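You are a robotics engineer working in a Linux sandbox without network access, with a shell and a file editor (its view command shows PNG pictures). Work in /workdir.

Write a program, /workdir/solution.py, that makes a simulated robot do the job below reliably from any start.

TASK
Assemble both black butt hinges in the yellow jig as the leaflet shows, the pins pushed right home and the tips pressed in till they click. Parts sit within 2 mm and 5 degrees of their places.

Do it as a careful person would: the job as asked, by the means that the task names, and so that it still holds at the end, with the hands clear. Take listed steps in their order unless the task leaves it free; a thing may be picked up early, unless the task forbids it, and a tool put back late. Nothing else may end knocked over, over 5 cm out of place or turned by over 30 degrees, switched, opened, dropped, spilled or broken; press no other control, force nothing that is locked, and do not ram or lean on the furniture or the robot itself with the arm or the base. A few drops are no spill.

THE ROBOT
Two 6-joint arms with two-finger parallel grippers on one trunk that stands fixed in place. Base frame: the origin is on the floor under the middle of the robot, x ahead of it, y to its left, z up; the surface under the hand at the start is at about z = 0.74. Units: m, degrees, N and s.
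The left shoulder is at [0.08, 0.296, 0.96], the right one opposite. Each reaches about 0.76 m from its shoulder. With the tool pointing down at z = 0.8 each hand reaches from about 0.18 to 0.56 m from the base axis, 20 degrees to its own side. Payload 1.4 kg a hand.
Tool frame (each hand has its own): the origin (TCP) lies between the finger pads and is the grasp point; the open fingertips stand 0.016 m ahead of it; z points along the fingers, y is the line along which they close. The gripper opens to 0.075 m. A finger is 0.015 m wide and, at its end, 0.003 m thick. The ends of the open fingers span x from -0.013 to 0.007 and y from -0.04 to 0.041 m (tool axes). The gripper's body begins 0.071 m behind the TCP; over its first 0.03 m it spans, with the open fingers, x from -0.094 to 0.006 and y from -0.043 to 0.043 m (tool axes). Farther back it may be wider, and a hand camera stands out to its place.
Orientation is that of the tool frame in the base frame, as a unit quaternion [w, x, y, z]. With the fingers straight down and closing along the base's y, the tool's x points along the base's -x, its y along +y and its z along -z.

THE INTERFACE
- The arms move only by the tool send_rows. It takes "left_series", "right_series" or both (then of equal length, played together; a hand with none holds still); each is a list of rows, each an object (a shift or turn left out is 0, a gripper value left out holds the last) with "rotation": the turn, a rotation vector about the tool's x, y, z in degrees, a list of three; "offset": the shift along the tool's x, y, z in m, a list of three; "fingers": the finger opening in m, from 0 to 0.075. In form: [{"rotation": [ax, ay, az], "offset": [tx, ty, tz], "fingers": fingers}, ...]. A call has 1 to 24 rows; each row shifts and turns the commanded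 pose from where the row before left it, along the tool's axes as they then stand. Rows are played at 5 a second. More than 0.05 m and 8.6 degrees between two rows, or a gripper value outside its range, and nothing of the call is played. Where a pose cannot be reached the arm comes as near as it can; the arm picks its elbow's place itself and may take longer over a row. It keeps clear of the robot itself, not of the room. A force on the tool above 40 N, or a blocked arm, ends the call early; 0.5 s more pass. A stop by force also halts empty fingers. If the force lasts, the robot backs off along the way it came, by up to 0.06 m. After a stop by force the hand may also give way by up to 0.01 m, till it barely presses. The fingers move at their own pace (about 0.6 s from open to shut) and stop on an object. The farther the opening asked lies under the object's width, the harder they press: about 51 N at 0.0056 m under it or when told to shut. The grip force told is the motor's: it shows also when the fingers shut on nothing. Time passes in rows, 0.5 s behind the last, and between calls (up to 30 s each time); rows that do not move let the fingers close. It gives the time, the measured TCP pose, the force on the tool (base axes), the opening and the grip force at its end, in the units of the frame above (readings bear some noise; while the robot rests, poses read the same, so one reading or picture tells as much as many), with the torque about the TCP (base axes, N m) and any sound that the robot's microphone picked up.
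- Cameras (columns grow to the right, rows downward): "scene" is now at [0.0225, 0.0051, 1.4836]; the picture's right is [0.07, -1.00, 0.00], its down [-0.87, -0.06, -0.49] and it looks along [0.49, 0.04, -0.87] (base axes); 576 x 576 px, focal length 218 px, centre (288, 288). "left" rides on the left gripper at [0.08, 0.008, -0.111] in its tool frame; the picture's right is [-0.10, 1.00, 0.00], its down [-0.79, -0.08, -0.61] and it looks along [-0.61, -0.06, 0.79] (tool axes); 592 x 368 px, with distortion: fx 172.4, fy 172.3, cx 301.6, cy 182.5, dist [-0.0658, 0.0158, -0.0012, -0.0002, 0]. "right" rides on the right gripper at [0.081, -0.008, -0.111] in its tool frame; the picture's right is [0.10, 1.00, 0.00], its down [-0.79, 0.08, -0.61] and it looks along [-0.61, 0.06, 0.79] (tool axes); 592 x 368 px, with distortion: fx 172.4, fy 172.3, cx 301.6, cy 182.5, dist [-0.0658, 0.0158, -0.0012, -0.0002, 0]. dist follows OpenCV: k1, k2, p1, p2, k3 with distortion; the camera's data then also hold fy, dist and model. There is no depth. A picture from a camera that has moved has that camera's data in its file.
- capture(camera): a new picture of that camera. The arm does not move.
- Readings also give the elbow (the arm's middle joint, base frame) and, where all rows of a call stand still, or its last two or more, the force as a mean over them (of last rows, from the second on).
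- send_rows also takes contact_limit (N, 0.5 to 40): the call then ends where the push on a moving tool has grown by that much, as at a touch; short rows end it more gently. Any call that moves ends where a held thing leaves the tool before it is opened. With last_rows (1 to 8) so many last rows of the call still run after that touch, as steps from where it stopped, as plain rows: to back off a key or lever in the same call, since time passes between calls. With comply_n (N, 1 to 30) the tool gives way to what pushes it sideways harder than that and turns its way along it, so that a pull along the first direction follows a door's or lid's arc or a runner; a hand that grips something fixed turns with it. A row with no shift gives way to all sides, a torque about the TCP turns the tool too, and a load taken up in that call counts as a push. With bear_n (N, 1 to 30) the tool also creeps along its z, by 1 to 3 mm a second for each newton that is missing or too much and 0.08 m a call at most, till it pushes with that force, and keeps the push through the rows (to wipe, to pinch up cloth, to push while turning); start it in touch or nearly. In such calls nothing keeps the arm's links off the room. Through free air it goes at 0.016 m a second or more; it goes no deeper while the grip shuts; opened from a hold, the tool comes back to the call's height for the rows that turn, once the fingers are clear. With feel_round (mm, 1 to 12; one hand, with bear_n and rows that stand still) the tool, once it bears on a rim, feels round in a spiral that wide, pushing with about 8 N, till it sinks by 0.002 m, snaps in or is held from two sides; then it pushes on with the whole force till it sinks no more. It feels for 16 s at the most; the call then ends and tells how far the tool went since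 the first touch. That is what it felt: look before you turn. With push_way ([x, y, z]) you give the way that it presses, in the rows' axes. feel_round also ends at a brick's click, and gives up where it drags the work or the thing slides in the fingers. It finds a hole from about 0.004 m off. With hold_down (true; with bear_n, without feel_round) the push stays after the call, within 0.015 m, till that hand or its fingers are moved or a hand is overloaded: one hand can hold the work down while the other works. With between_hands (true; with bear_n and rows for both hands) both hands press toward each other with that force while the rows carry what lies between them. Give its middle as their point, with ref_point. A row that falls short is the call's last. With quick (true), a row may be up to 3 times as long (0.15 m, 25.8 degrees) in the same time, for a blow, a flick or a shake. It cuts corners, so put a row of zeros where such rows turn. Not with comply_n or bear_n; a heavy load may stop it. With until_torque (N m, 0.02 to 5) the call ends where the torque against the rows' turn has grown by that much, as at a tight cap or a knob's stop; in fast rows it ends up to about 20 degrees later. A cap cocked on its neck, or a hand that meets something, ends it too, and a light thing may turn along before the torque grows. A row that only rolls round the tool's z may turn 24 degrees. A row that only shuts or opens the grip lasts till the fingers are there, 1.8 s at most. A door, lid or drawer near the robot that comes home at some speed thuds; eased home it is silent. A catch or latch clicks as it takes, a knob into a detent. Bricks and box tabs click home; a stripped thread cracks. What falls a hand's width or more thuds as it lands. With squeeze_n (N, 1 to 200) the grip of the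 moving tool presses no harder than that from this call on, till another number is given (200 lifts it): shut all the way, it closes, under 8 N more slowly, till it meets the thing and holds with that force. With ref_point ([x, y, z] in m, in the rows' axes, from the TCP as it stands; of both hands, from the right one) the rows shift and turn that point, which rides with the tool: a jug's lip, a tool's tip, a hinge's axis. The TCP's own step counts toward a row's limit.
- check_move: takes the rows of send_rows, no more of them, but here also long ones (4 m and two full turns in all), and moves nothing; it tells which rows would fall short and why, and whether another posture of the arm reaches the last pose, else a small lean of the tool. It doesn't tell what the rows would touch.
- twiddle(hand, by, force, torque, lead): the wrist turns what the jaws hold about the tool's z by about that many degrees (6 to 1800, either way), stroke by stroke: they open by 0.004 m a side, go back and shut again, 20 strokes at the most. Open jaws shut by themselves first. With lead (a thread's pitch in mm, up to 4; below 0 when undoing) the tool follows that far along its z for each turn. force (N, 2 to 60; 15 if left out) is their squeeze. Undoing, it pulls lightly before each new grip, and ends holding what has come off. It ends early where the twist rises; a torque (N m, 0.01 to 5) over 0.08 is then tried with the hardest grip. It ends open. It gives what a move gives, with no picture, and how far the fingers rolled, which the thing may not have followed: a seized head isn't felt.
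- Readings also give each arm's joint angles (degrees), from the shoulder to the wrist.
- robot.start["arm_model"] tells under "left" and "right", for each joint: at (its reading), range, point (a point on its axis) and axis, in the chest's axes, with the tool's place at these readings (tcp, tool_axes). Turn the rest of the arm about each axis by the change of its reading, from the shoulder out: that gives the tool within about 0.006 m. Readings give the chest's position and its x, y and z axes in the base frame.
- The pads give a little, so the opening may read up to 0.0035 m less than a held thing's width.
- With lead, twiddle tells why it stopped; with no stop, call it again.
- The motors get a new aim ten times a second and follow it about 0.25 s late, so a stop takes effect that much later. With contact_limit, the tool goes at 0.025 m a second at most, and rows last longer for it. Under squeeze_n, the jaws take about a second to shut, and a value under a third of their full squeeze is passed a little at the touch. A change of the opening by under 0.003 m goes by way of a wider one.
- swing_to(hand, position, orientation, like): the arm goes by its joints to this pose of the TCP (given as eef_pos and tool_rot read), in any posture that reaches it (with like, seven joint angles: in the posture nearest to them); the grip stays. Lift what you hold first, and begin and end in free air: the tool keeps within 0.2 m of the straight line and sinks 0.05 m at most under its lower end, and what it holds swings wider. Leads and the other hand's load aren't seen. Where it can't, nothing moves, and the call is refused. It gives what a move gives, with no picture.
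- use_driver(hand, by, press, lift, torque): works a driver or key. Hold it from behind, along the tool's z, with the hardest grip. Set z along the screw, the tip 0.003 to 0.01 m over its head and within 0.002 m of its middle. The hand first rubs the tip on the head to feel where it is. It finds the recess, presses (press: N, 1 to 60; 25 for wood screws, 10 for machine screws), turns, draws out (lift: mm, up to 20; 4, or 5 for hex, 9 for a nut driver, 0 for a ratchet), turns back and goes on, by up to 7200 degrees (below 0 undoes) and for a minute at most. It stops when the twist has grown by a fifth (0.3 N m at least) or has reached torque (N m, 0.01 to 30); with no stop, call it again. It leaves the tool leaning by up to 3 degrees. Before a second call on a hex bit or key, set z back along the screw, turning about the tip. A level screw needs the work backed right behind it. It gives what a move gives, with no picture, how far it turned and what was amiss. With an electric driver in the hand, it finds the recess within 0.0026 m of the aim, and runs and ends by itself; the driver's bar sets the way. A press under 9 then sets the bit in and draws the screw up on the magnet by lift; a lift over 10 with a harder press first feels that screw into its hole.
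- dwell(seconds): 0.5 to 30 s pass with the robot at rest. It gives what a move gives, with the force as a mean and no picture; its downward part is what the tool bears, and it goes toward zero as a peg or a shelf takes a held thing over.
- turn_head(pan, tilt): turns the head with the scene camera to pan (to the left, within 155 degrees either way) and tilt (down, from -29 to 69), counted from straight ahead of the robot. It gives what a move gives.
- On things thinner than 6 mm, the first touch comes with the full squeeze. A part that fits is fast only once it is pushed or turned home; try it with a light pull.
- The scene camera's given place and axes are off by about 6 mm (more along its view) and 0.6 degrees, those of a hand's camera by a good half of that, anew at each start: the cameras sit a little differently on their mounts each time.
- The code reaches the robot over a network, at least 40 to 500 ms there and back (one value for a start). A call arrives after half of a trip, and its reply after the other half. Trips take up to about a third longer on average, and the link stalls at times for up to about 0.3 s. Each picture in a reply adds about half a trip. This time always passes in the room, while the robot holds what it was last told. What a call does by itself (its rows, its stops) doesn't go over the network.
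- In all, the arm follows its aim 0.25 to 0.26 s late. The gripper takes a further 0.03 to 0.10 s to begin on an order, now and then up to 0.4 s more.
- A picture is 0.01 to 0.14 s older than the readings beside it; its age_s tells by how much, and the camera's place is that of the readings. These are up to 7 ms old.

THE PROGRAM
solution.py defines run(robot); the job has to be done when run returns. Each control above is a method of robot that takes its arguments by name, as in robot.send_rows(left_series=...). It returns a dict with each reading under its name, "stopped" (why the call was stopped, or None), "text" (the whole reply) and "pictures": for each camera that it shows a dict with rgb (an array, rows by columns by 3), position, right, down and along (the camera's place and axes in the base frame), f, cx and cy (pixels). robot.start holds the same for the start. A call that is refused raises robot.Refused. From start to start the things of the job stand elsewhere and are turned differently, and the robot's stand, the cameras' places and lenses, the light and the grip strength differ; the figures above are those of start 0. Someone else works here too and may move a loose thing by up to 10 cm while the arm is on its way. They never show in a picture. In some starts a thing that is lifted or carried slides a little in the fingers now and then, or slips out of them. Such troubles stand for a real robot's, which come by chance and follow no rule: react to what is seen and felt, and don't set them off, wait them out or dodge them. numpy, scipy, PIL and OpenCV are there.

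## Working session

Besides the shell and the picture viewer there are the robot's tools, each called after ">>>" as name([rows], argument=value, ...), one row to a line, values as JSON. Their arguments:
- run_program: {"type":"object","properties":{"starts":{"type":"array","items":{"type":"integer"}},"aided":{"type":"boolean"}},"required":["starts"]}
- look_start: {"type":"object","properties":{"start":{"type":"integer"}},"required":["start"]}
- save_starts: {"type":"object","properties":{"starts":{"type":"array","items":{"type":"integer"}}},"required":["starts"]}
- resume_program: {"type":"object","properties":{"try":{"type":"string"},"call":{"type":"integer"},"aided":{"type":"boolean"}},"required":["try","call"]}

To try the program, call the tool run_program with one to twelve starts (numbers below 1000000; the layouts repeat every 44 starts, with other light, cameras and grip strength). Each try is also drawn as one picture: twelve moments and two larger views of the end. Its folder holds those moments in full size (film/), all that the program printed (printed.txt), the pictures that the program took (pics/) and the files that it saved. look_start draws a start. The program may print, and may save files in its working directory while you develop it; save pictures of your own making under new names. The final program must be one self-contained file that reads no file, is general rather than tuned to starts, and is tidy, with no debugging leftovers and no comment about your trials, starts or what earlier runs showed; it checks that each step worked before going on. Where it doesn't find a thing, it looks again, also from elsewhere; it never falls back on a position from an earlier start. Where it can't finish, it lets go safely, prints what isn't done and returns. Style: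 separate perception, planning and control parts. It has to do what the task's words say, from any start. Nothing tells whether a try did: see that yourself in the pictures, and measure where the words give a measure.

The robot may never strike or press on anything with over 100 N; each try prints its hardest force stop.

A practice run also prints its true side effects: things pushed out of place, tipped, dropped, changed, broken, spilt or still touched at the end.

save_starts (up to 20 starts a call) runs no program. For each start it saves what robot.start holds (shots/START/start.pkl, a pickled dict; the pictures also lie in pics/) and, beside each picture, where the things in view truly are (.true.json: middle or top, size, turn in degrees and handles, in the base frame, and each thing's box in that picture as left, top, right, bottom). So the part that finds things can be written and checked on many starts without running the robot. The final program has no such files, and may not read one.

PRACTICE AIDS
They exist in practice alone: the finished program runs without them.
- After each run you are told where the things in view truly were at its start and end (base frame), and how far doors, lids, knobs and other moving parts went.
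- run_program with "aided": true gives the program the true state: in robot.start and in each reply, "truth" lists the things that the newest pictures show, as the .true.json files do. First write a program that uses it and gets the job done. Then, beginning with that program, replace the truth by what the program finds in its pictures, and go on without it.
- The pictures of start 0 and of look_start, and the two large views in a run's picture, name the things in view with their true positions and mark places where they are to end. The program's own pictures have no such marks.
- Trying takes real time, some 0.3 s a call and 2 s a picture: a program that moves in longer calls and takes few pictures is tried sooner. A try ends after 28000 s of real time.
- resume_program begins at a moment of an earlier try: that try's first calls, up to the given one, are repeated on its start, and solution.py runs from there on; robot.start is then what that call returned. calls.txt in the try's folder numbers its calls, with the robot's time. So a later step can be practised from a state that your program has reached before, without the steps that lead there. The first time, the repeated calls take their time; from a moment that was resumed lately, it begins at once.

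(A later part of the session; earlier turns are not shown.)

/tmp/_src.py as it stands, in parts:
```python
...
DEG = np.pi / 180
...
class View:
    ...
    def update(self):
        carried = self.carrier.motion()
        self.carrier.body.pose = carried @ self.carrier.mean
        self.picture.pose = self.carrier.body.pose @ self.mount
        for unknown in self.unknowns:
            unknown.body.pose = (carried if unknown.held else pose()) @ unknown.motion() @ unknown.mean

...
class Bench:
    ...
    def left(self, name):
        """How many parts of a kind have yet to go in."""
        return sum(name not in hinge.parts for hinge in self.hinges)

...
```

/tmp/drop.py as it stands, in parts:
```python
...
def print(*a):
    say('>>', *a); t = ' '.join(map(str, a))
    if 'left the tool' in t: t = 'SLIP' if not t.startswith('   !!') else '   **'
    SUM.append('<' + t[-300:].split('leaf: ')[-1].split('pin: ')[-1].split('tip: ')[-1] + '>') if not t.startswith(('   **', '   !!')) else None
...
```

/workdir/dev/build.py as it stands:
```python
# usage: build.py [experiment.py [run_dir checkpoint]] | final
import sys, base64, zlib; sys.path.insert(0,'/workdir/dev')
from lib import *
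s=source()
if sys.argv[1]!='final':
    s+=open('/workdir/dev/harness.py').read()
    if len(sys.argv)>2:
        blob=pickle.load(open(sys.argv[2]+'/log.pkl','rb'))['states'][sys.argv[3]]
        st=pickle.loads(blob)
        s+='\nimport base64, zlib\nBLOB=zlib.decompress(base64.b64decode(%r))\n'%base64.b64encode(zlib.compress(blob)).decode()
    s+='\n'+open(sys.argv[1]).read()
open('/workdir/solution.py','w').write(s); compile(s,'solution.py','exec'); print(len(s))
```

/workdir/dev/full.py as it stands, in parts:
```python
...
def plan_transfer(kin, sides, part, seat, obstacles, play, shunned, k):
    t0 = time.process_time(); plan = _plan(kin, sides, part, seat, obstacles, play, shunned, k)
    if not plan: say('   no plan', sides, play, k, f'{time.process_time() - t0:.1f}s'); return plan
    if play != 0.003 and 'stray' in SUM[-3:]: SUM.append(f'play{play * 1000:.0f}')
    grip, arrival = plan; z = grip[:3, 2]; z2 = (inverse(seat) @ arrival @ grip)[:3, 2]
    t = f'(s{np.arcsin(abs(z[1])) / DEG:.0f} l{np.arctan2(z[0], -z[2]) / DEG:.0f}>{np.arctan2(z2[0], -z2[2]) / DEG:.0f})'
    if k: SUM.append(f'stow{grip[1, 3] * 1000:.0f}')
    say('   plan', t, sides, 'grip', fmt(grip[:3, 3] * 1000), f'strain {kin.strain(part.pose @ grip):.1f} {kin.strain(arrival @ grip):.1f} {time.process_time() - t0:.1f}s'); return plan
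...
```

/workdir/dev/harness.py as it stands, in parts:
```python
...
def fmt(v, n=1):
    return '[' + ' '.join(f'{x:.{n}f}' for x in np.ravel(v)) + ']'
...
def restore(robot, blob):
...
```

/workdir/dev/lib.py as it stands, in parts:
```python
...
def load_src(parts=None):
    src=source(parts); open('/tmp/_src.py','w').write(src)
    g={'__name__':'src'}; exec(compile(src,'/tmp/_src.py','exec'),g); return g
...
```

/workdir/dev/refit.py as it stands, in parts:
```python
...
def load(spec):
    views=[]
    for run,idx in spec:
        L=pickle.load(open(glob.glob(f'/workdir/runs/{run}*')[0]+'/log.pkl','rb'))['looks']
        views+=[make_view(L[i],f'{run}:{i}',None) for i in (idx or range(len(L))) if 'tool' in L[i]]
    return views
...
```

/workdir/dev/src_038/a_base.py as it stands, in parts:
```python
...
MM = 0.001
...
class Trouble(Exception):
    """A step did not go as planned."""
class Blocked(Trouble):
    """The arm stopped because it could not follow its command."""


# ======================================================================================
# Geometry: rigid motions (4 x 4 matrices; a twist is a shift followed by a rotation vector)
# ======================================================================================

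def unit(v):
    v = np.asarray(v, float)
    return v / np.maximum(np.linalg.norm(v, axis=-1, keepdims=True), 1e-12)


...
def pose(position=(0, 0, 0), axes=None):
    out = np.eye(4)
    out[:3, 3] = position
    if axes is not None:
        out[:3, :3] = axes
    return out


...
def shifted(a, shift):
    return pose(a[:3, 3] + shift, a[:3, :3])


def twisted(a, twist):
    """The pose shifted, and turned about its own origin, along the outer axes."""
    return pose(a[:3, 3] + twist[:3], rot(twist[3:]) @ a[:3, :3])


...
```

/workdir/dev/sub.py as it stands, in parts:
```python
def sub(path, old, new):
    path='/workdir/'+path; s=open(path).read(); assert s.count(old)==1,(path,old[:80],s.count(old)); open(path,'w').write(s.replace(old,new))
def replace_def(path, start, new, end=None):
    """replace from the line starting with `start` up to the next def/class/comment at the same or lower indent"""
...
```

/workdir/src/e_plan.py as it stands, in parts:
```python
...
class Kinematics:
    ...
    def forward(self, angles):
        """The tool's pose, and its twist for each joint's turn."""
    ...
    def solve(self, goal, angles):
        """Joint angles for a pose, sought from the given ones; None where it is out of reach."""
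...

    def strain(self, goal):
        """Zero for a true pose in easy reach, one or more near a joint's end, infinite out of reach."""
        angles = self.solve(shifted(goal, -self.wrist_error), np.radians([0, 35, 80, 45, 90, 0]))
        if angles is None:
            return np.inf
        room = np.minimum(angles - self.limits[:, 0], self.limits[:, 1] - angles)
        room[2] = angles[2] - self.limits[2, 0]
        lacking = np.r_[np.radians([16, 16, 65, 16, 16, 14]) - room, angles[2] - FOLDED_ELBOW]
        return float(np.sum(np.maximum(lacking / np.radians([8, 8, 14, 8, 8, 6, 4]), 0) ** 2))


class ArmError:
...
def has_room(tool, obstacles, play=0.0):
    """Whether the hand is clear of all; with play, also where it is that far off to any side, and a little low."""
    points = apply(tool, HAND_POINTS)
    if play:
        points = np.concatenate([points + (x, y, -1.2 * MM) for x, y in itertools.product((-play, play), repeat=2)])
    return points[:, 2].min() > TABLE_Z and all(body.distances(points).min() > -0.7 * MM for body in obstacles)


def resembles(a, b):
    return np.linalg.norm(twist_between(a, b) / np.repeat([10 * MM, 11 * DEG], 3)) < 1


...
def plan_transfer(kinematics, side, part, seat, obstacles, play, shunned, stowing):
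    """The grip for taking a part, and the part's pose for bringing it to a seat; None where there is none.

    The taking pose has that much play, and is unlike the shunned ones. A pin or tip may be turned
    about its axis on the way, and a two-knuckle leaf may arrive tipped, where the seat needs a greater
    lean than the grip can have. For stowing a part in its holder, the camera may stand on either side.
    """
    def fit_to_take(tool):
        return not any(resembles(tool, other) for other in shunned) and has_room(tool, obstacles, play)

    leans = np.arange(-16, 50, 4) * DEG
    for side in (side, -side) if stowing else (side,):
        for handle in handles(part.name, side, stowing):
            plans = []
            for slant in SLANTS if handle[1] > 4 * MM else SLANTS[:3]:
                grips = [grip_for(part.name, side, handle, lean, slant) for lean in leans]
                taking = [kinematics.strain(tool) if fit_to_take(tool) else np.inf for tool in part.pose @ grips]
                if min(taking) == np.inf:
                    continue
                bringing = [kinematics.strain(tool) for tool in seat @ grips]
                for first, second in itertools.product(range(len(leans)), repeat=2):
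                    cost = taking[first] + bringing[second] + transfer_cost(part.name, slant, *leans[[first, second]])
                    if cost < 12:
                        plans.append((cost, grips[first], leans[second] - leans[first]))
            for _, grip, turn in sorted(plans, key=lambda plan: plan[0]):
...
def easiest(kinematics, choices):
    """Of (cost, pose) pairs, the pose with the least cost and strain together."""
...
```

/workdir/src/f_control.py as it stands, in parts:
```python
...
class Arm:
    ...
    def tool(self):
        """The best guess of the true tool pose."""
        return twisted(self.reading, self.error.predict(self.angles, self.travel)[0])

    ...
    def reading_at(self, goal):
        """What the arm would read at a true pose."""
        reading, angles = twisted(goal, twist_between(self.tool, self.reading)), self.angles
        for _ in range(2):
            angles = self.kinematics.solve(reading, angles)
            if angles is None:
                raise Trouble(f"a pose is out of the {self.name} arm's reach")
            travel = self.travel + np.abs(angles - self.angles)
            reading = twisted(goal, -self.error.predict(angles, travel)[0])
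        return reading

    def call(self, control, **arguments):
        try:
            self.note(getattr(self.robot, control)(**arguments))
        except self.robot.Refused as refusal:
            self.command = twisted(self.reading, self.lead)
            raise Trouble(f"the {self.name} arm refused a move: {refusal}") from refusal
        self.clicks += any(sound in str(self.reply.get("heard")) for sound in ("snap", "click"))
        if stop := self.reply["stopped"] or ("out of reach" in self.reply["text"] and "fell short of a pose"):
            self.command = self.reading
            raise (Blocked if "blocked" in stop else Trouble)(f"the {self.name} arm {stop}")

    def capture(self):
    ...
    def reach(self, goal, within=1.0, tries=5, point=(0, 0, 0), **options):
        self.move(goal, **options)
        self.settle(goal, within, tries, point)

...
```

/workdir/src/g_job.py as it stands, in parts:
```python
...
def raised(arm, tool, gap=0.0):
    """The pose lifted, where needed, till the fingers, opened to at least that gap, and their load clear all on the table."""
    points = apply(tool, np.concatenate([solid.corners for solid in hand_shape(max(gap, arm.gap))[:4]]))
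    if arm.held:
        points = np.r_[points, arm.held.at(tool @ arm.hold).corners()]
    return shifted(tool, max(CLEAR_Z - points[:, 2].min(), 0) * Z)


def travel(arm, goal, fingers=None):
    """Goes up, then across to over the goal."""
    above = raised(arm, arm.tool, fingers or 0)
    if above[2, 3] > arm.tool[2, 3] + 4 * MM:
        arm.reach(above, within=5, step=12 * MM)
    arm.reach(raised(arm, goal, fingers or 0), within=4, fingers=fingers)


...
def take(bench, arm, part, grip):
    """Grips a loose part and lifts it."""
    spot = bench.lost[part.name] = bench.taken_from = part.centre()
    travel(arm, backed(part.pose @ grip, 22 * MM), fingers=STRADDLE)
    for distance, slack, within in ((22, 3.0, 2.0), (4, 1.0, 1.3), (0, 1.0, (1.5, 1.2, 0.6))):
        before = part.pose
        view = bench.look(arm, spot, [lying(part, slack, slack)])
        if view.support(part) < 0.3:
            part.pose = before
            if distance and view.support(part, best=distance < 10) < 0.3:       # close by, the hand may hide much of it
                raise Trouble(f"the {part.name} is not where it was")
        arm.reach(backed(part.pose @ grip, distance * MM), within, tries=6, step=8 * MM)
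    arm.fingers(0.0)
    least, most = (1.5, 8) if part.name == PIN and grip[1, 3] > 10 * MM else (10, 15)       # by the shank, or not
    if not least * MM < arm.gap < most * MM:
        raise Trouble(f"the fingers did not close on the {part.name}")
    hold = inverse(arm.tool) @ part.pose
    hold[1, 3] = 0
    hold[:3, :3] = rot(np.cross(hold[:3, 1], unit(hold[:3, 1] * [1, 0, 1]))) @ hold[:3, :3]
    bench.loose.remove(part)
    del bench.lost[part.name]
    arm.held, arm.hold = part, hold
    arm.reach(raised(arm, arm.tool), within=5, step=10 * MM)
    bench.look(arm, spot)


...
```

>>> run_program(starts=[510,518,519,521,522,524,528,529,530,531,532,533], aided=true)

```text
start 510: the program ran to its end; ended at 468 s after 322 calls; force stops 0; side effects: butt tip on the floor; picture: runs/039_start510/film.png
truly, at the start (base frame, m): three-knuckle leaf middle [0.597, 0.397, 0.764], turned 8.0 degrees; two-knuckle leaf middle [0.514, 0.397, 0.764], turned 179.0 degrees; button-head pin middle [0.531, -0.302, 0.764], turned 10.0 degrees; three-knuckle leaf middle [0.597, 0.263, 0.764], turned 8.0 degrees; two-knuckle leaf middle [0.522, 0.262, 0.764], turned 180.0 degrees; button-head pin middle [0.579, -0.302, 0.764], turned 10.0 degrees; button tip middle [0.415, 0.296, 0.763], turned 90.0 degrees; button tip middle [0.415, 0.24, 0.763], turned 90.0 degrees
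truly, at the end (base frame, m): three-knuckle leaf middle [0.597, 0.397, 0.764], turned 8.0 degrees; two-knuckle leaf middle [0.514, 0.397, 0.764], turned 179.0 degrees; button-head pin middle [0.531, -0.304, 0.764], turned 0.0 degrees; three-knuckle leaf middle [0.597, 0.263, 0.764], turned 8.0 degrees; two-knuckle leaf middle [0.522, 0.262, 0.764], turned -179.0 degrees; button-head pin middle [0.579, -0.299, 0.764], turned 0.0 degrees; button tip middle [0.415, 0.295, 0.764], turned 180.0 degrees; leaflet middle [0.795, -0.007, 0.873], turned -91.0 degrees
|p @0.4 |p stow25 play0 [30,-351,24] OTHER-FAIL |t @0.0 |t [-136,211,23] @0.3 |t [-125,180,9] BADHOLD z-0 t44/40 @0.7 |t [-98,148,6] @0.3 |t stow9 play0 [-136,211,23] @0.4 |t [-106,162,6] @0.0 |t none none [-136,270,23] OTHER-FAIL calls=322

start 518: the program ran to its end; ended at 566 s after 391 calls; force stops 0; side effects: none; picture: runs/039_start518/film.png
truly, at the start (base frame, m): three-knuckle leaf middle [0.447, 0.397, 0.764], turned 8.0 degrees; two-knuckle leaf middle [0.364, 0.397, 0.764], turned 179.0 degrees; button-head pin middle [0.381, -0.302, 0.764], turned 10.0 degrees; three-knuckle leaf middle [0.447, 0.263, 0.764], turned 8.0 degrees; two-knuckle leaf middle [0.364, 0.263, 0.764], turned 179.0 degrees; button-head pin middle [0.429, -0.302, 0.764], turned 10.0 degrees; button tip middle [0.265, 0.296, 0.763], turned 90.0 degrees; button tip middle [0.265, 0.24, 0.763], turned 90.0 degrees; leaflet middle [0.635, 0.031, 0.873], turned -100.0 degrees
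truly, at the end (base frame, m): three-knuckle leaf middle [0.447, 0.397, 0.764], turned 8.0 degrees; two-knuckle leaf middle [0.364, 0.397, 0.764], turned 179.0 degrees; button-head pin middle [0.195, -0.15, 0.745], turned 96.0 degrees; three-knuckle leaf middle [0.447, 0.263, 0.764], turned 8.0 degrees; two-knuckle leaf middle [0.364, 0.263, 0.764], turned 180.0 degrees; button-head pin middle [0.429, -0.3, 0.764], turned 0.0 degrees; button tip middle [0.265, 0.296, 0.763], turned 90.0 degrees; button tip middle [0.265, 0.242, 0.764], turned -180.0 degrees; leaflet middle [0.635, 0.031, 0.873], turned -100.0 degrees
|p @0.1 |p [-21,-349,22] @0.0 |p none play0 [25,-352,24] OTHER-FAIL |t @0.3 |t stow5 play0 [-134,216,23] @0.2 |t stow3 play0 [-134,216,23] @0.6 |t [-20,139,6] @0.2 |t stow5 play0 [-134,215,23] @0.1 |t stow5 play0 [-134,216,23] @0.4 |t [-71,176,14] calls=391

start 519: the program ran to its end; ended at 461 s after 268 calls; force stops 0; side effects: none; picture: runs/039_start519/film.png
truly, at the start (base frame, m): three-knuckle leaf middle [0.447, 0.297, 0.764], turned 8.0 degrees; two-knuckle leaf middle [0.364, 0.297, 0.764], turned 179.0 degrees; button-head pin middle [0.381, -0.402, 0.764], turned 10.0 degrees; three-knuckle leaf middle [0.447, 0.163, 0.764], turned 8.0 degrees; two-knuckle leaf middle [0.364, 0.163, 0.764], turned 179.0 degrees; button-head pin middle [0.429, -0.402, 0.764], turned 10.0 degrees; button tip middle [0.265, 0.196, 0.763], turned 90.0 degrees; button tip middle [0.265, 0.14, 0.763], turned 90.0 degrees; leaflet middle [0.663, 0.023, 0.873], turned -91.0 degrees
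truly, at the end (base frame, m): three-knuckle leaf middle [0.447, 0.297, 0.764], turned 8.0 degrees; two-knuckle leaf middle [0.364, 0.297, 0.764], turned 179.0 degrees; button-head pin middle [0.381, -0.404, 0.764], turned 0.0 degrees; three-knuckle leaf middle [0.447, 0.163, 0.764], turned 8.0 degrees; two-knuckle leaf middle [0.364, 0.163, 0.764], turned 179.0 degrees; button-head pin middle [0.429, -0.4, 0.764], turned 180.0 degrees; button tip middle [0.223, 0.12, 0.747], turned -70.0 degrees
|p @0.3 |p stow29 play0 [27,-345,24] OTHER-FAIL |t @0.0 |t stow8 play0 [-130,206,23] @0.3 |t stow5 <SLIP> stow5 play0 [-131,208,23] @0.6 |t <the tip is not where it was> <the left arm fell short of a pose> <the left arm fell short of a pose> FAIL calls=268

start 521: the program ran to its end; ended at 704 s after 486 calls; force stops 0; side effects: none; picture: runs/039_start521/film.png
truly, at the start (base frame, m): three-knuckle leaf middle [0.447, 0.447, 0.764], turned 8.0 degrees; two-knuckle leaf middle [0.364, 0.447, 0.764], turned 179.0 degrees; button-head pin middle [0.381, -0.252, 0.764], turned 10.0 degrees; three-knuckle leaf middle [0.447, 0.313, 0.764], turned 8.0 degrees; two-knuckle leaf middle [0.364, 0.313, 0.764], turned 179.0 degrees; button-head pin middle [0.429, -0.252, 0.764], turned 10.0 degrees; button tip middle [0.265, 0.346, 0.763], turned 90.0 degrees; button tip middle [0.265, 0.29, 0.763], turned 90.0 degrees; leaflet middle [0.647, 0.011, 0.873], turned -86.0 degrees
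truly, at the end (base frame, m): three-knuckle leaf middle [0.447, 0.447, 0.764], turned 8.0 degrees; two-knuckle leaf middle [0.364, 0.447, 0.764], turned 179.0 degrees; button-head pin middle [0.381, -0.252, 0.764], turned -180.0 degrees; three-knuckle leaf middle [0.447, 0.313, 0.764], turned 8.0 degrees; two-knuckle leaf middle [0.364, 0.313, 0.764], turned 179.0 degrees; button-head pin middle [0.429, -0.252, 0.764], turned 178.0 degrees; button tip middle [0.265, 0.346, 0.763], turned 90.0 degrees; button tip middle [0.265, 0.29, 0.763], turned -180.0 degrees; leaflet middle [0.647, 0.011, 0.873], turned -86.0 degrees
|p @0.5 |p <the fingers did not close on the pin> [-36,-241,11] @0.5 |p stow-3 <the fingers did not close on the pin> stow29 play0 [-21,-349,24] @0.1 |p <the jig is not where the right camera should see it> <the pin is not where it was> [-121,-137,5] @0.7 |p [-47,-190,5] @0.3 |p stow44 play0 [-21,-348,24] @0.1 |p [10,-328,13] |t play0 @0.3 |t stow7 <the left arm fell short of a pose> stow8 play0 [-132,213,23] @0.5 |t [-98,147,6] @0.2 |t [-89,118,6] @0.4 |t [-102,154,6] @0.2 |t [-120,195,15] @0.3 |t [-112,132,6] calls=486

start 522: the program ran to its end; ended at 369 s after 202 calls; force stops 0; side effects: butt tip on the floor; picture: runs/039_start522/film.png
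truly, at the start (base frame, m): three-knuckle leaf middle [0.597, 0.297, 0.764], turned 8.0 degrees; two-knuckle leaf middle [0.514, 0.297, 0.764], turned 179.0 degrees; button-head pin middle [0.531, -0.402, 0.764], turned 10.0 degrees; three-knuckle leaf middle [0.597, 0.163, 0.764], turned 8.0 degrees; two-knuckle leaf middle [0.514, 0.163, 0.764], turned 179.0 degrees; button-head pin middle [0.579, -0.402, 0.764], turned 10.0 degrees; button tip middle [0.415, 0.196, 0.763], turned 90.0 degrees; button tip middle [0.415, 0.14, 0.763], turned 90.0 degrees
truly, at the end (base frame, m): three-knuckle leaf middle [0.597, 0.297, 0.764], turned 8.0 degrees; two-knuckle leaf middle [0.514, 0.297, 0.764], turned 179.0 degrees; button-head pin middle [0.582, -0.244, 0.745], turned -178.0 degrees; three-knuckle leaf middle [0.597, 0.163, 0.764], turned 8.0 degrees; two-knuckle leaf middle [0.514, 0.163, 0.764], turned 179.0 degrees; button-head pin middle [0.579, -0.402, 0.764], turned 10.0 degrees; button tip middle [0.415, 0.195, 0.764], turned -1.0 degrees; leaflet middle [0.777, -0.096, 0.873], turned -90.0 degrees
|p @0.5 |p [20,-222,5] @0.2 |p [-10,-297,12] @0.4 |p <a pose is out of the right arm's reach> <letting go: a pose is out of the right arm's reach> [24,-232,10] @0.7 |p stow29 <the pin is not where it was> <letting go: a pose is out of the right arm's reach> <a pose is out of the right arm's reach> <a pose is out of the right arm's reach> <a pose is out of the right arm's reach> <a pose is out of the right arm's reach> <a pose is out of the right arm's reach> <a pose is out of the right arm's reach> <a pose is out of the right arm's reach> <a pose is out of the right arm's reach> <a pose is out of the right arm's reach> <a pose is out of the right arm's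 reach> <a pose is out of the right arm's reach> <a pose is out of the right arm's reach> <no pin can be taken> <letting go: a pose is out of the right arm's reach> FAIL |t @0.1 |t none none none [-137,265,23] OTHER-FAIL 6! calls=202

start 524: the program ran to its end; ended at 515 s after 341 calls; force stops 0; side effects: none; picture: runs/039_start524/film.png
truly, at the start (base frame, m): three-knuckle leaf middle [0.497, 0.247, 0.764], turned 8.0 degrees; two-knuckle leaf middle [0.414, 0.247, 0.764], turned 179.0 degrees; button-head pin middle [0.431, -0.452, 0.764], turned 10.0 degrees; three-knuckle leaf middle [0.497, 0.113, 0.764], turned 8.0 degrees; two-knuckle leaf middle [0.414, 0.113, 0.764], turned 179.0 degrees; button-head pin middle [0.479, -0.452, 0.764], turned 10.0 degrees; button tip middle [0.315, 0.146, 0.763], turned 90.0 degrees; button tip middle [0.315, 0.09, 0.763], turned 90.0 degrees; leaflet middle [0.679, -0.149, 0.873], turned -88.0 degrees
truly, at the end (base frame, m): three-knuckle leaf middle [0.497, 0.247, 0.764], turned 8.0 degrees; two-knuckle leaf middle [0.414, 0.247, 0.764], turned 179.0 degrees; button-head pin middle [0.477, -0.299, 0.745], turned 3.0 degrees; three-knuckle leaf middle [0.497, 0.113, 0.764], turned 8.0 degrees; two-knuckle leaf middle [0.414, 0.113, 0.764], turned 179.0 degrees; button-head pin middle [0.479, -0.452, 0.764], turned 10.0 degrees; button tip middle [0.315, 0.144, 0.764], turned -180.0 degrees; button tip middle [0.374, 0.038, 0.75], turned 9.0 degrees; leaflet middle [0.679, -0.149, 0.873], turned -88.0 degrees
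|p @0.2 |p [2,-303,12] @0.2 |p [-3,-303,12] @0.6 |p [29,-198,5] <a place is out of the arm's reach> <putting back: a pose is out of the right arm's reach> |p [24,-196,5] <a place is out of the arm's reach> <putting back: a pose is out of the right arm's reach> |p <SLIP> [24,-196,5] @0.7 |p [27,-198,5] <a place is out of the arm's reach> <putting back: a pose is out of the right arm's reach> |t @0.6 |t [-17,141,6] @0.3 |t <nogrip [0.365 0.041 0.749]> <nogrip [0.365 0.041 0.749]> none <nogrip [0.366 0.04  0.749]> none <nogrip [0.365 0.041 0.749]> <nogrip [0.365 0.041 0.748]> <nogrip [0.365 0.041 0.749]> play0 [-130,270,23] OTHER-FAIL calls=341

start 528: the program ran to its end; ended at 703 s after 495 calls; force stops 0; side effects: none; picture: runs/039_start528/film.png
truly, at the start (base frame, m): three-knuckle leaf middle [0.497, 0.397, 0.764], turned 8.0 degrees; two-knuckle leaf middle [0.414, 0.397, 0.764], turned 179.0 degrees; button-head pin middle [0.431, -0.302, 0.764], turned 10.0 degrees; three-knuckle leaf middle [0.497, 0.263, 0.764], turned 8.0 degrees; two-knuckle leaf middle [0.414, 0.263, 0.764], turned 179.0 degrees; button-head pin middle [0.479, -0.302, 0.764], turned 10.0 degrees; button tip middle [0.315, 0.296, 0.763], turned 90.0 degrees; button tip middle [0.315, 0.24, 0.763], turned 90.0 degrees; leaflet middle [0.72, 0.146, 0.873], turned -89.0 degrees
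truly, at the end (base frame, m): three-knuckle leaf middle [0.497, 0.397, 0.764], turned 8.0 degrees; button-head pin middle [0.431, -0.301, 0.764], turned 0.0 degrees; three-knuckle leaf middle [0.497, 0.263, 0.764], turned 8.0 degrees; two-knuckle leaf middle [0.417, 0.262, 0.764], turned 176.0 degrees; button-head pin middle [0.479, -0.302, 0.764], turned 9.0 degrees; button tip middle [0.315, 0.296, 0.763], turned 90.0 degrees; button tip middle [0.315, 0.241, 0.764], turned -179.0 degrees; leaflet middle [0.72, 0.146, 0.873], turned -89.0 degrees
|p @0.1 |p [-29,-352,13] @0.2 |p [-36,-302,12] @0.3 |p [-25,-300,12] @0.4 |p [-64,-240,5] @0.6 |p [-49,-202,5] @0.2 |p stow29 play0 [-17,-350,24] |t @0.3 |t stow2 <a pose is out of the left arm's reach> stow7 <the tip is not where it was> [-172,126,6] @0.3 |t stow9 play0 [-134,210,23] @0.0 |t stow5 play0 [-134,210,23] @0.3 |t stow5 play0 [-135,212,23] @0.4 |t [-66,172,14] @0.5 |t [-43,125,6] calls=495

start 529: the program ran to its end; ended at 248 s after 178 calls; force stops 0; side effects: none; picture: runs/039_start529/film.png
truly, at the start (base frame, m): three-knuckle leaf middle [0.497, 0.297, 0.764], turned 8.0 degrees; two-knuckle leaf middle [0.414, 0.297, 0.764], turned 179.0 degrees; button-head pin middle [0.431, -0.402, 0.764], turned 10.0 degrees; three-knuckle leaf middle [0.497, 0.163, 0.764], turned 8.0 degrees; two-knuckle leaf middle [0.414, 0.163, 0.764], turned 179.0 degrees; button-head pin middle [0.479, -0.402, 0.764], turned 10.0 degrees; button tip middle [0.315, 0.196, 0.763], turned 90.0 degrees; button tip middle [0.315, 0.14, 0.763], turned 90.0 degrees; leaflet middle [0.699, -0.095, 0.873], turned -87.0 degrees
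truly, at the end (base frame, m): three-knuckle leaf middle [0.497, 0.297, 0.764], turned 8.0 degrees; two-knuckle leaf middle [0.414, 0.297, 0.764], turned 179.0 degrees; button-head pin middle [0.431, -0.404, 0.764], turned 0.0 degrees; three-knuckle leaf middle [0.497, 0.163, 0.764], turned 8.0 degrees; two-knuckle leaf middle [0.414, 0.163, 0.764], turned 179.0 degrees; button-head pin middle [0.479, -0.401, 0.764], turned 180.0 degrees; button tip middle [0.315, 0.195, 0.763], turned 0.0 degrees; leaflet middle [0.699, -0.095, 0.873], turned -87.0 degrees
|p @0.2 |p stow-7 play0 [35,-352,24] OTHER-FAIL |t @0.1 |t none none [-137,267,23] OTHER-FAIL 4! calls=178

start 530: the program ran to its end; ended at 416 s after 248 calls; force stops 0; side effects: butt tip on the floor; picture: runs/039_start530/film.png
truly, at the start (base frame, m): three-knuckle leaf middle [0.497, 0.397, 0.764], turned 8.0 degrees; two-knuckle leaf middle [0.414, 0.397, 0.764], turned 179.0 degrees; button-head pin middle [0.431, -0.302, 0.764], turned 10.0 degrees; three-knuckle leaf middle [0.497, 0.263, 0.764], turned 8.0 degrees; two-knuckle leaf middle [0.427, 0.263, 0.764], turned -179.0 degrees; button-head pin middle [0.479, -0.302, 0.764], turned 10.0 degrees; button tip middle [0.315, 0.296, 0.763], turned 90.0 degrees; button tip middle [0.315, 0.24, 0.763], turned 90.0 degrees; leaflet middle [0.673, 0.111, 0.873], turned -90.0 degrees
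truly, at the end (base frame, m): three-knuckle leaf middle [0.497, 0.397, 0.764], turned 8.0 degrees; two-knuckle leaf middle [0.414, 0.397, 0.764], turned 179.0 degrees; button-head pin middle [0.431, -0.303, 0.764], turned 180.0 degrees; three-knuckle leaf middle [0.497, 0.263, 0.764], turned 8.0 degrees; two-knuckle leaf middle [0.427, 0.263, 0.764], turned -179.0 degrees; button-head pin middle [0.479, -0.303, 0.764], turned 180.0 degrees; button tip middle [0.315, 0.296, 0.764], turned 1.0 degrees; leaflet middle [0.673, 0.111, 0.873], turned -90.0 degrees
|p @0.7 |p [21,-195,5] <SLIP> |p [-21,-295,24] @0.4 |p [13,-241,11] @0.1 |p [-21,-343,24] @0.4 |p [5,-238,11] @0.1 |p [-137,-100,5] |t play0 @0.2 |t none none [-133,266,23] OTHER-FAIL 4! calls=248

start 531: the program ran to its end; ended at 635 s after 445 calls; force stops 0; side effects: none; picture: runs/039_start531/film.png
truly, at the start (base frame, m): three-knuckle leaf middle [0.497, 0.397, 0.764], turned 8.0 degrees; two-knuckle leaf middle [0.414, 0.397, 0.764], turned 179.0 degrees; button-head pin middle [0.431, -0.302, 0.764], turned 10.0 degrees; three-knuckle leaf middle [0.497, 0.263, 0.764], turned 8.0 degrees; two-knuckle leaf middle [0.414, 0.263, 0.764], turned 179.0 degrees; button-head pin middle [0.479, -0.302, 0.764], turned 10.0 degrees; button tip middle [0.315, 0.296, 0.763], turned 90.0 degrees; button tip middle [0.315, 0.24, 0.763], turned 90.0 degrees; leaflet middle [0.696, 0.025, 0.873], turned -83.0 degrees
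truly, at the end (base frame, m): three-knuckle leaf middle [0.497, 0.397, 0.764], turned 8.0 degrees; button-head pin middle [0.431, -0.302, 0.764], turned 0.0 degrees; three-knuckle leaf middle [0.497, 0.263, 0.764], turned 8.0 degrees; two-knuckle leaf middle [0.414, 0.263, 0.764], turned 179.0 degrees; button-head pin middle [0.479, -0.302, 0.764], turned 10.0 degrees; button tip middle [0.315, 0.296, 0.763], turned 90.0 degrees; button tip middle [0.315, 0.239, 0.764], turned 0.0 degrees; leaflet middle [0.696, 0.025, 0.873], turned -83.0 degrees
|p @0.2 |p [-28,-298,13] @0.7 |p [-48,-201,5] @0.6 |p [-47,-218,5] @0.6 |p [-42,-222,5] @0.4 |p [-78,-236,5] @0.5 |p [-35,-245,11] |t play0 @0.3 |t <something is in the left hand's way> [-104,139,6] @0.1 |t stow7 play0 [-135,210,23] @0.0 |t stow3 play0 [-135,213,23] @0.4 |t [-97,193,6] @0.4 |t [-111,112,6] @0.5 |t stow7 play0 [-135,211,23] calls=445

start 532: the program ran to its end; ended at 666 s after 351 calls; force stops 0; side effects: butt tip on the floor; picture: runs/039_start532/film.png
truly, at the start (base frame, m): three-knuckle leaf middle [0.497, 0.447, 0.764], turned 8.0 degrees; two-knuckle leaf middle [0.414, 0.447, 0.764], turned 179.0 degrees; button-head pin middle [0.431, -0.252, 0.764], turned 10.0 degrees; three-knuckle leaf middle [0.497, 0.313, 0.764], turned 8.0 degrees; two-knuckle leaf middle [0.414, 0.313, 0.764], turned 179.0 degrees; button-head pin middle [0.479, -0.252, 0.764], turned 10.0 degrees; button tip middle [0.315, 0.346, 0.763], turned 90.0 degrees; button tip middle [0.315, 0.29, 0.763], turned 90.0 degrees
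truly, at the end (base frame, m): three-knuckle leaf middle [0.497, 0.447, 0.764], turned 8.0 degrees; two-knuckle leaf middle [0.414, 0.447, 0.764], turned 179.0 degrees; button-head pin middle [0.431, -0.254, 0.764], turned 180.0 degrees; three-knuckle leaf middle [0.497, 0.313, 0.764], turned 8.0 degrees; two-knuckle leaf middle [0.414, 0.313, 0.764], turned 179.0 degrees; button-head pin middle [0.479, -0.252, 0.764], turned 10.0 degrees; button tip middle [0.315, 0.347, 0.764], turned 180.0 degrees; leaflet middle [0.719, 0.037, 0.873], turned -89.0 degrees
|p @0.2 |p [-34,-291,12] @0.7 |p [-48,-196,5] @0.6 |p [-45,-219,5] @0.6 |p [-43,-217,5] @0.4 |p [-91,-228,5] @0.5 |p [-34,-249,11] |t play0 @0.3 |t [-106,112,6] <a pose is out of the left arm's reach> <putting back: a pose is out of the left arm's reach> |t [-108,116,6] <a pose is out of the left arm's reach> <putting back: a pose is out of the left arm's reach> |t stow7 <the tip is not where it was> stow8 play0 [-134,208,23] @0.1 |t none none [-134,265,23] OTHER-FAIL calls=351

start 533: the program ran to its end; ended at 790 s after 421 calls; force stops 0; side effects: none; picture: runs/039_start533/film.png
truly, at the start (base frame, m): three-knuckle leaf middle [0.597, 0.397, 0.764], turned 8.0 degrees; two-knuckle leaf middle [0.514, 0.397, 0.764], turned 179.0 degrees; button-head pin middle [0.531, -0.302, 0.764], turned 10.0 degrees; three-knuckle leaf middle [0.597, 0.263, 0.764], turned 8.0 degrees; two-knuckle leaf middle [0.514, 0.263, 0.764], turned 179.0 degrees; button-head pin middle [0.579, -0.302, 0.764], turned 10.0 degrees; button tip middle [0.415, 0.296, 0.763], turned 90.0 degrees; button tip middle [0.415, 0.24, 0.763], turned 90.0 degrees
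truly, at the end (base frame, m): three-knuckle leaf middle [0.597, 0.397, 0.764], turned 8.0 degrees; two-knuckle leaf middle [0.514, 0.397, 0.764], turned 179.0 degrees; button-head pin middle [0.531, -0.301, 0.764], turned 180.0 degrees; three-knuckle leaf middle [0.597, 0.263, 0.764], turned 8.0 degrees; two-knuckle leaf middle [0.514, 0.263, 0.764], turned 179.0 degrees; button-head pin middle [0.579, -0.302, 0.764], turned 10.0 degrees; button tip middle [0.415, 0.296, 0.763], turned 90.0 degrees; button tip middle [0.431, 0.25, 0.754], turned -180.0 degrees; leaflet middle [0.763, -0.099, 0.873], turned -101.0 degrees
|p @0.2 |p [-6,-303,12] @0.0 |p stow29 play0 [-18,-349,24] @0.6 |p [25,-203,5] @0.6 |p [29,-190,5] @0.5 |p [25,-215,5] @0.5 |p [23,-219,5] |t play0 @0.6 |t [-24,141,6] @0.2 |t stow5 play0 [-138,210,23] @0.6 |t [-17,136,6] @0.4 |t [-82,170,14] BADHOLD z-3 t84/90 @0.2 |t stow7 <a pose is out of the left arm's reach> stow5 <a pose is out of the left arm's reach> <putting back: a pose is out of the left arm's reach> 27! stow5 <a pose is out of the left arm's reach> FAIL calls=421
```

```bash
cd /workdir && cat > dev/z1.py <<'E'
import sys; sys.path.insert(0,'/workdir/dev')
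from lib import *
g=load_src(); exec(open('/workdir/dev/harness.py').read(),g); globals().update(g)
for d in sorted(glob.glob(f'/workdir/runs/{sys.argv[1]}_*')):
    log=pickle.load(open(d+'/log.pkl','rb')); N=log['notes']; lastli=None
    bench,hands=restore(None,list(log['states'].values())[-1])
    for i,l in enumerate(N):
        if l.startswith('>> ') and ('reach' in l and 'no grip' not in l or 'fell short' in l):
            Ls=[x for x in N[:i] if x.startswith('L')]; li=int(Ls[-1].split()[0][1:])
            if li==lastli: continue
            lastli=li; r=log['looks'][li]; plan=[x for x in N[:i] if ' plan (' in x][-1]
            cs=[]
            for c in log['calls'][r['call']:]:
                if c[1]=='capture': break
                cs.append(c)
            print(d[-3:],l[3:60],'|',plan[8:70],'| L',li,r['where'],'held' if r['held'] else '','tool',fmt(r['tool'][:3,3]*1000,0),'q',fmt(r['angles']/DEG,0),len(cs))
print(fmt(hands.left.kinematics.limits/DEG,0),fmt(hands.right.kinematics.limits/DEG,0))
E
python3 dev/z1.py 039
```

```text
519 tip: the left arm fell short of a pose | (s25 l0>0) 1 grip [0.0 13.0 12.5] strain 0.0 0.0 0.8s | L 63 survey  tool [252 23 869] q [53 29 94 56 87 -0] 4
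519 tip: the left arm fell short of a pose | (s40 l0>0) 1 grip [0.0 15.2 11.5] strain 0.2 0.0 0.4s | L 65 survey  tool [259 27 868] q [52 29 93 56 88 -1] 3
521 tip: the left arm fell short of a pose | (s20 l0>-4) 1 grip [0.0 6.5 12.6] strain 0.0 0.0 2.6s | L 83 take  tool [299 208 808] q [27 3 144 18 106 41] 4
522 pin: a pose is out of the right arm's reach | (s5 l0>28) -1 grip [0.0 -9.3 12.0] strain 4.0 0.0 2.6s | L 19 take  tool [576 -328 802] q [2 75 25 83 93 -98] 3
522 letting go: a pose is out of the right arm's reach | (s10 l4>4) -1 grip [-1.0 29.2 13.7] strain 3.9 0.0 0.6s | L 28 take  tool [573 -265 808] q [8 79 16 84 85 -87] 5
524 pin: a place is out of the arm's reach | (s30 l-4>0) -1 grip [0.9 -11.7 12.3] strain 0.0 0.0 1.0s | L 22 take held tool [468 -347 808] q [-12 45 82 60 65 -102] 17
524 pin: a place is out of the arm's reach | (s30 l0>0) -1 grip [0.0 -11.7 12.3] strain 0.0 0.0 0.9s | L 28 take held tool [461 -347 808] q [-12 40 90 53 64 -101] 17
524 pin: a place is out of the arm's reach | (s25 l0>0) -1 grip [0.0 -11.0 12.5] strain 0.0 0.0 0.6s | L 45 take held tool [463 -348 809] q [-10 39 90 51 68 -99] 17
528 tip: a pose is out of the left arm's reach | (s0 l16>0) 1 grip [-4.3 2.4 14.9] strain 5.3 0.0 1.8s | L 56 survey  tool [374 146 865] q [25 31 92 57 90 9] 3
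532 tip: a pose is out of the left arm's reach | (s0 l0>-0) 1 grip [0.0 10.7 11.5] strain 4.2 0.0 0.4s | L 53 take held tool [334 191 805] q [13 17 128 35 90 114] 16
532 tip: a pose is out of the left arm's reach | (s0 l0>-0) 1 grip [0.0 10.7 11.5] strain 4.3 0.0 0.3s | L 59 take held tool [333 191 808] q [13 16 130 35 90 116] 15
533 tip: a pose is out of the left arm's reach | (s0 l28>-0) 1 grip [-6.3 7.3 11.9] strain 2.7 0.0 4.5s | L 90 survey  tool [431 206 870] q [16 30 91 51 92 5] 4
533 tip: a pose is out of the left arm's reach | (s10 l20>0) 1 grip [-5.6 4.5 15.3] strain 0.0 0.0 5.2s | L 96 take held tool [442 260 810] q [5 53 69 81 100 96] 16
533 tip: a pose is out of the left arm's reach | (s10 l24>-0) 1 grip [-6.6 4.5 14.9] strain 0.8 0.0 5.0s | L 98 survey  tool [406 259 868] q [9 31 91 60 91 3] 2
[-148 173 -88 118 2 175 -88 88 2 178 -118 118] [-148 173 -88 118 2 175 -88 88 2 178 -118 118]
```

```bash
cd /workdir && for d in runs/02[5-9]_* runs/03[0-6]_*; do [ -f $d/printed.txt ] && grep -o "|[32pt][^|]*SLIP" $d/printed.txt | cut -c1-2 | sed "s#^#$(basename $d) #"; done | tr '\n' ';'; echo; cat > /tmp/fl.py <<'E'
import sys; sys.path.insert(0,'/workdir/dev')
from lib import *
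g=load_src(); exec(open('/workdir/dev/harness.py').read(),g); globals().update(g)
for d in sorted(glob.glob(f'/workdir/runs/03[89]_*')):
    log=pickle.load(open(d+'/log.pkl','rb')); N=log['notes']; txt=open(d+'/printed.txt').read()
    segs=txt.split('|'); out=[]
    for a,b in zip(segs,segs[1:]):
        if a.startswith('t') and '@' in a:
            out.append(a.split('@')[-1][:3]+':'+('LOST' if 'none none' in b and 'FAIL' in b else 'ok'))
    print(d[-12:],*out)
E
python3 /tmp/fl.py
```

```text
025_start110 |3;025_start110 |p;025_start39 |3;027_start201 |p;027_start206 |p;027_start209 |2;027_start210 |t;028_start323 |3;028_start323 |3;029_start323 |p;029_start323 |p;029_start323 |p;029_start39 |3;029_start401 |3;035_start2093 |2;035_start2094 |p;035_start2095 |p;036_start2093 |p;036_start502 |3;
038_start510 0.7:ok 0.3:ok
038_start516 0.3:ok 0.1:LOST
038_start518 0.2:ok 0.6:ok 0.2:ok
038_start519 0.0:ok
038_start520 0.2:ok 0.2:ok 0.2:LOST
038_start521 0.1:ok 0.3:ok 0.5:ok 0.2:ok 0.4:ok 0.2:ok
038_start522 0.7:ok 0.1:LOST
038_start523 0.4:ok 0.6:ok 0.6:ok 0.0:ok 0.0:LOST
038_start524 0.7:ok 0.6:ok 0.3:ok 0.6:ok 0.1:LOST
038_start525 0.7:ok 0.1:ok 0.2:ok 0.3:ok 0.2:LOST
038_start526 0.4:ok 0.0:ok 0.6:ok 0.3:ok 0.6:ok 0.7:ok
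038_start527
039_start510 0.0:ok 0.3:ok 0.7:ok 0.3:ok 0.4:ok 0.0:LOST
039_start518 0.3:ok 0.2:ok 0.6:ok 0.2:ok 0.1:ok 0.4:ok
039_start519 0.0:ok 0.3:ok 0.6:ok
039_start521 0.3:ok 0.5:ok 0.2:ok 0.4:ok 0.2:ok 0.3:ok
039_start522 0.1:LOST
039_start524 0.6:ok 0.3:ok
039_start528 0.3:ok 0.3:ok 0.0:ok 0.3:ok 0.4:ok 0.5:ok
039_start529 0.1:LOST
039_start530 0.2:LOST
039_start531 0.3:ok 0.1:ok 0.0:ok 0.4:ok 0.4:ok 0.5:ok
039_start532 0.3:ok 0.1:LOST
039_start533 0.6:ok 0.2:ok 0.6:ok 0.4:ok 0.2:ok
```

```bash
cd /workdir && cat > /tmp/e2.py <<'E'
import sys; sys.path.insert(0,'/workdir/dev')
from sub import *
sub('src/a_base.py','''    """The arm stopped because it could not follow its command."""
''','''    """The arm stopped because it could not follow its command."""


class OutOfReach(Trouble):
    """The arm cannot take up a pose."""
''')
sub('src/f_control.py','''raise Trouble(f"a pose is out of the {self.name} arm's reach")''','''raise OutOfReach(f"a pose is out of the {self.name} arm's reach")''')
sub('src/f_control.py','''        if stop := self.reply["stopped"] or ("out of reach" in self.reply["text"] and "fell short of a pose"):
            self.command = self.reading
            raise (Blocked if "blocked" in stop else Trouble)(f"the {self.name} arm {stop}")
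''','''        if stop := self.reply["stopped"]:
            self.command = self.reading
            raise (Blocked if "blocked" in stop else Trouble)(f"the {self.name} arm {stop}")
        if "out of reach" in self.reply["text"]:
            self.command = self.reading
            raise OutOfReach(f"the {self.name} arm fell short of a pose")
''')
sub('src/e_plan.py','''    def strain(self, goal):
        """Zero for a true pose in easy reach, one or more near a joint's end, infinite out of reach."""
        angles = self.solve(shifted(goal, -self.wrist_error), np.radians([0, 35, 80, 45, 90, 0]))
''','''    def posture(self, goal):
        """The usual joint angles for a true pose; None where it is out of reach."""
        return self.solve(shifted(goal, -self.wrist_error), np.radians([0, 35, 80, 45, 90, 0]))

    def strain(self, goal):
        """Zero for a true pose in easy reach, one or more near a joint's end, infinite out of reach."""
        angles = self.posture(goal)
''')
sub('src/e_plan.py','''    def fit_to_take(tool):
        return not any(resembles(tool, other) for other in shunned) and has_room(tool, obstacles, play)
''','''    def taking_strain(tool):
        if any(resembles(tool, other) for other in shunned) or not has_room(tool, obstacles, play):
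            return np.inf
        return kinematics.strain(tool) + (kinematics.strain(shifted(tool, 50 * MM * Z)) if play else 0)
''')
sub('src/e_plan.py','''[kinematics.strain(tool) if fit_to_take(tool) else np.inf for tool in part.pose @ grips]''','''[taking_strain(tool) for tool in part.pose @ grips]''')
sub('src/e_plan.py','''    The taking pose has that much play, and is unlike the shunned ones. A pin or tip may be turned
    about its axis on the way, and a two-knuckle leaf may arrive tipped, where the seat needs a greater
    lean than the grip can have. For stowing a part in its holder, the camera may stand on either side.
''','''    The taking pose is unlike the shunned ones; with play, it has room and reach to spare. A pin or tip may
    be turned about its axis on the way, and a two-knuckle leaf may arrive tipped, where the seat needs a
    greater lean than the grip can have. For stowing a part in its holder, the camera may stand on either side.
''')
replace_def('src/g_job.py','def travel(','''
def lift(arm, gap=0.0):
    """Takes the hand up, clear of all on the table; at the end of its reach, it leans as it rises."""
    above = raised(arm, arm.tool, gap)
    if above[2, 3] < arm.tool[2, 3] + 4 * MM:
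        return
    try:
        arm.reach(above, within=5, step=12 * MM)
    except OutOfReach:
        across = unit(np.cross(above[:3, 3] - arm.kinematics.points[0], Z))
        leaning = [(abs(lean) / 8, raised(arm, twisted(above, np.r_[0, 0, 0, lean * DEG * across]), gap))
                   for lean in (-24, -16, -8, 8, 16, 24)]
        arm.reach(easiest(arm.kinematics, leaning), within=5, step=12 * MM)


def travel(arm, goal, fingers=None):
    """Goes up, then across to over the goal; a wide turn is made the way round that the joints allow."""
    lift(arm, fingers or 0)
    goal = raised(arm, goal, fingers or 0)
    posture = arm.kinematics.posture(goal)
    if posture is not None and np.abs(posture - arm.angles).max() > 130 * DEG:
        arm.reach(raised(arm, arm.kinematics.forward((arm.angles + posture) / 2)[0]), within=10)
    arm.reach(goal, within=4, fingers=fingers)
''')
sub('src/g_job.py','''    arm.reach(raised(arm, arm.tool), within=5, step=10 * MM)
''','''    lift(arm)
''')
E
python3 /tmp/e2.py && python3 - <<'E'
import sys,os; sys.path.insert(0,'/workdir/dev')
from lib import *
# how far do joints move between looks in normal runs?
for p in sorted(glob.glob('/workdir/runs/03[56]_*/log.pkl')):
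    log=pickle.load(open(p,'rb')); last={}; m=0
    for r in log['looks']:
        if r['arm'] in last: m=max(m,np.abs(r['angles']-last[r['arm']]).max())
        last[r['arm']]=r['angles']
    print(round(np.degrees(m)),end=' ')
E
```

```text
110 106 107 112 106 106 106 108 108 108 109 110 
```

```bash
cd /workdir && sed -i "s/if play != 0.003 and 'stray' in SUM\[-3:\]: SUM/if play != 0.003 and 'stray' in SUM[-1:] and play: SUM/" dev/full.py && python3 dev/build.py dev/full.py
```

```text
107492
```

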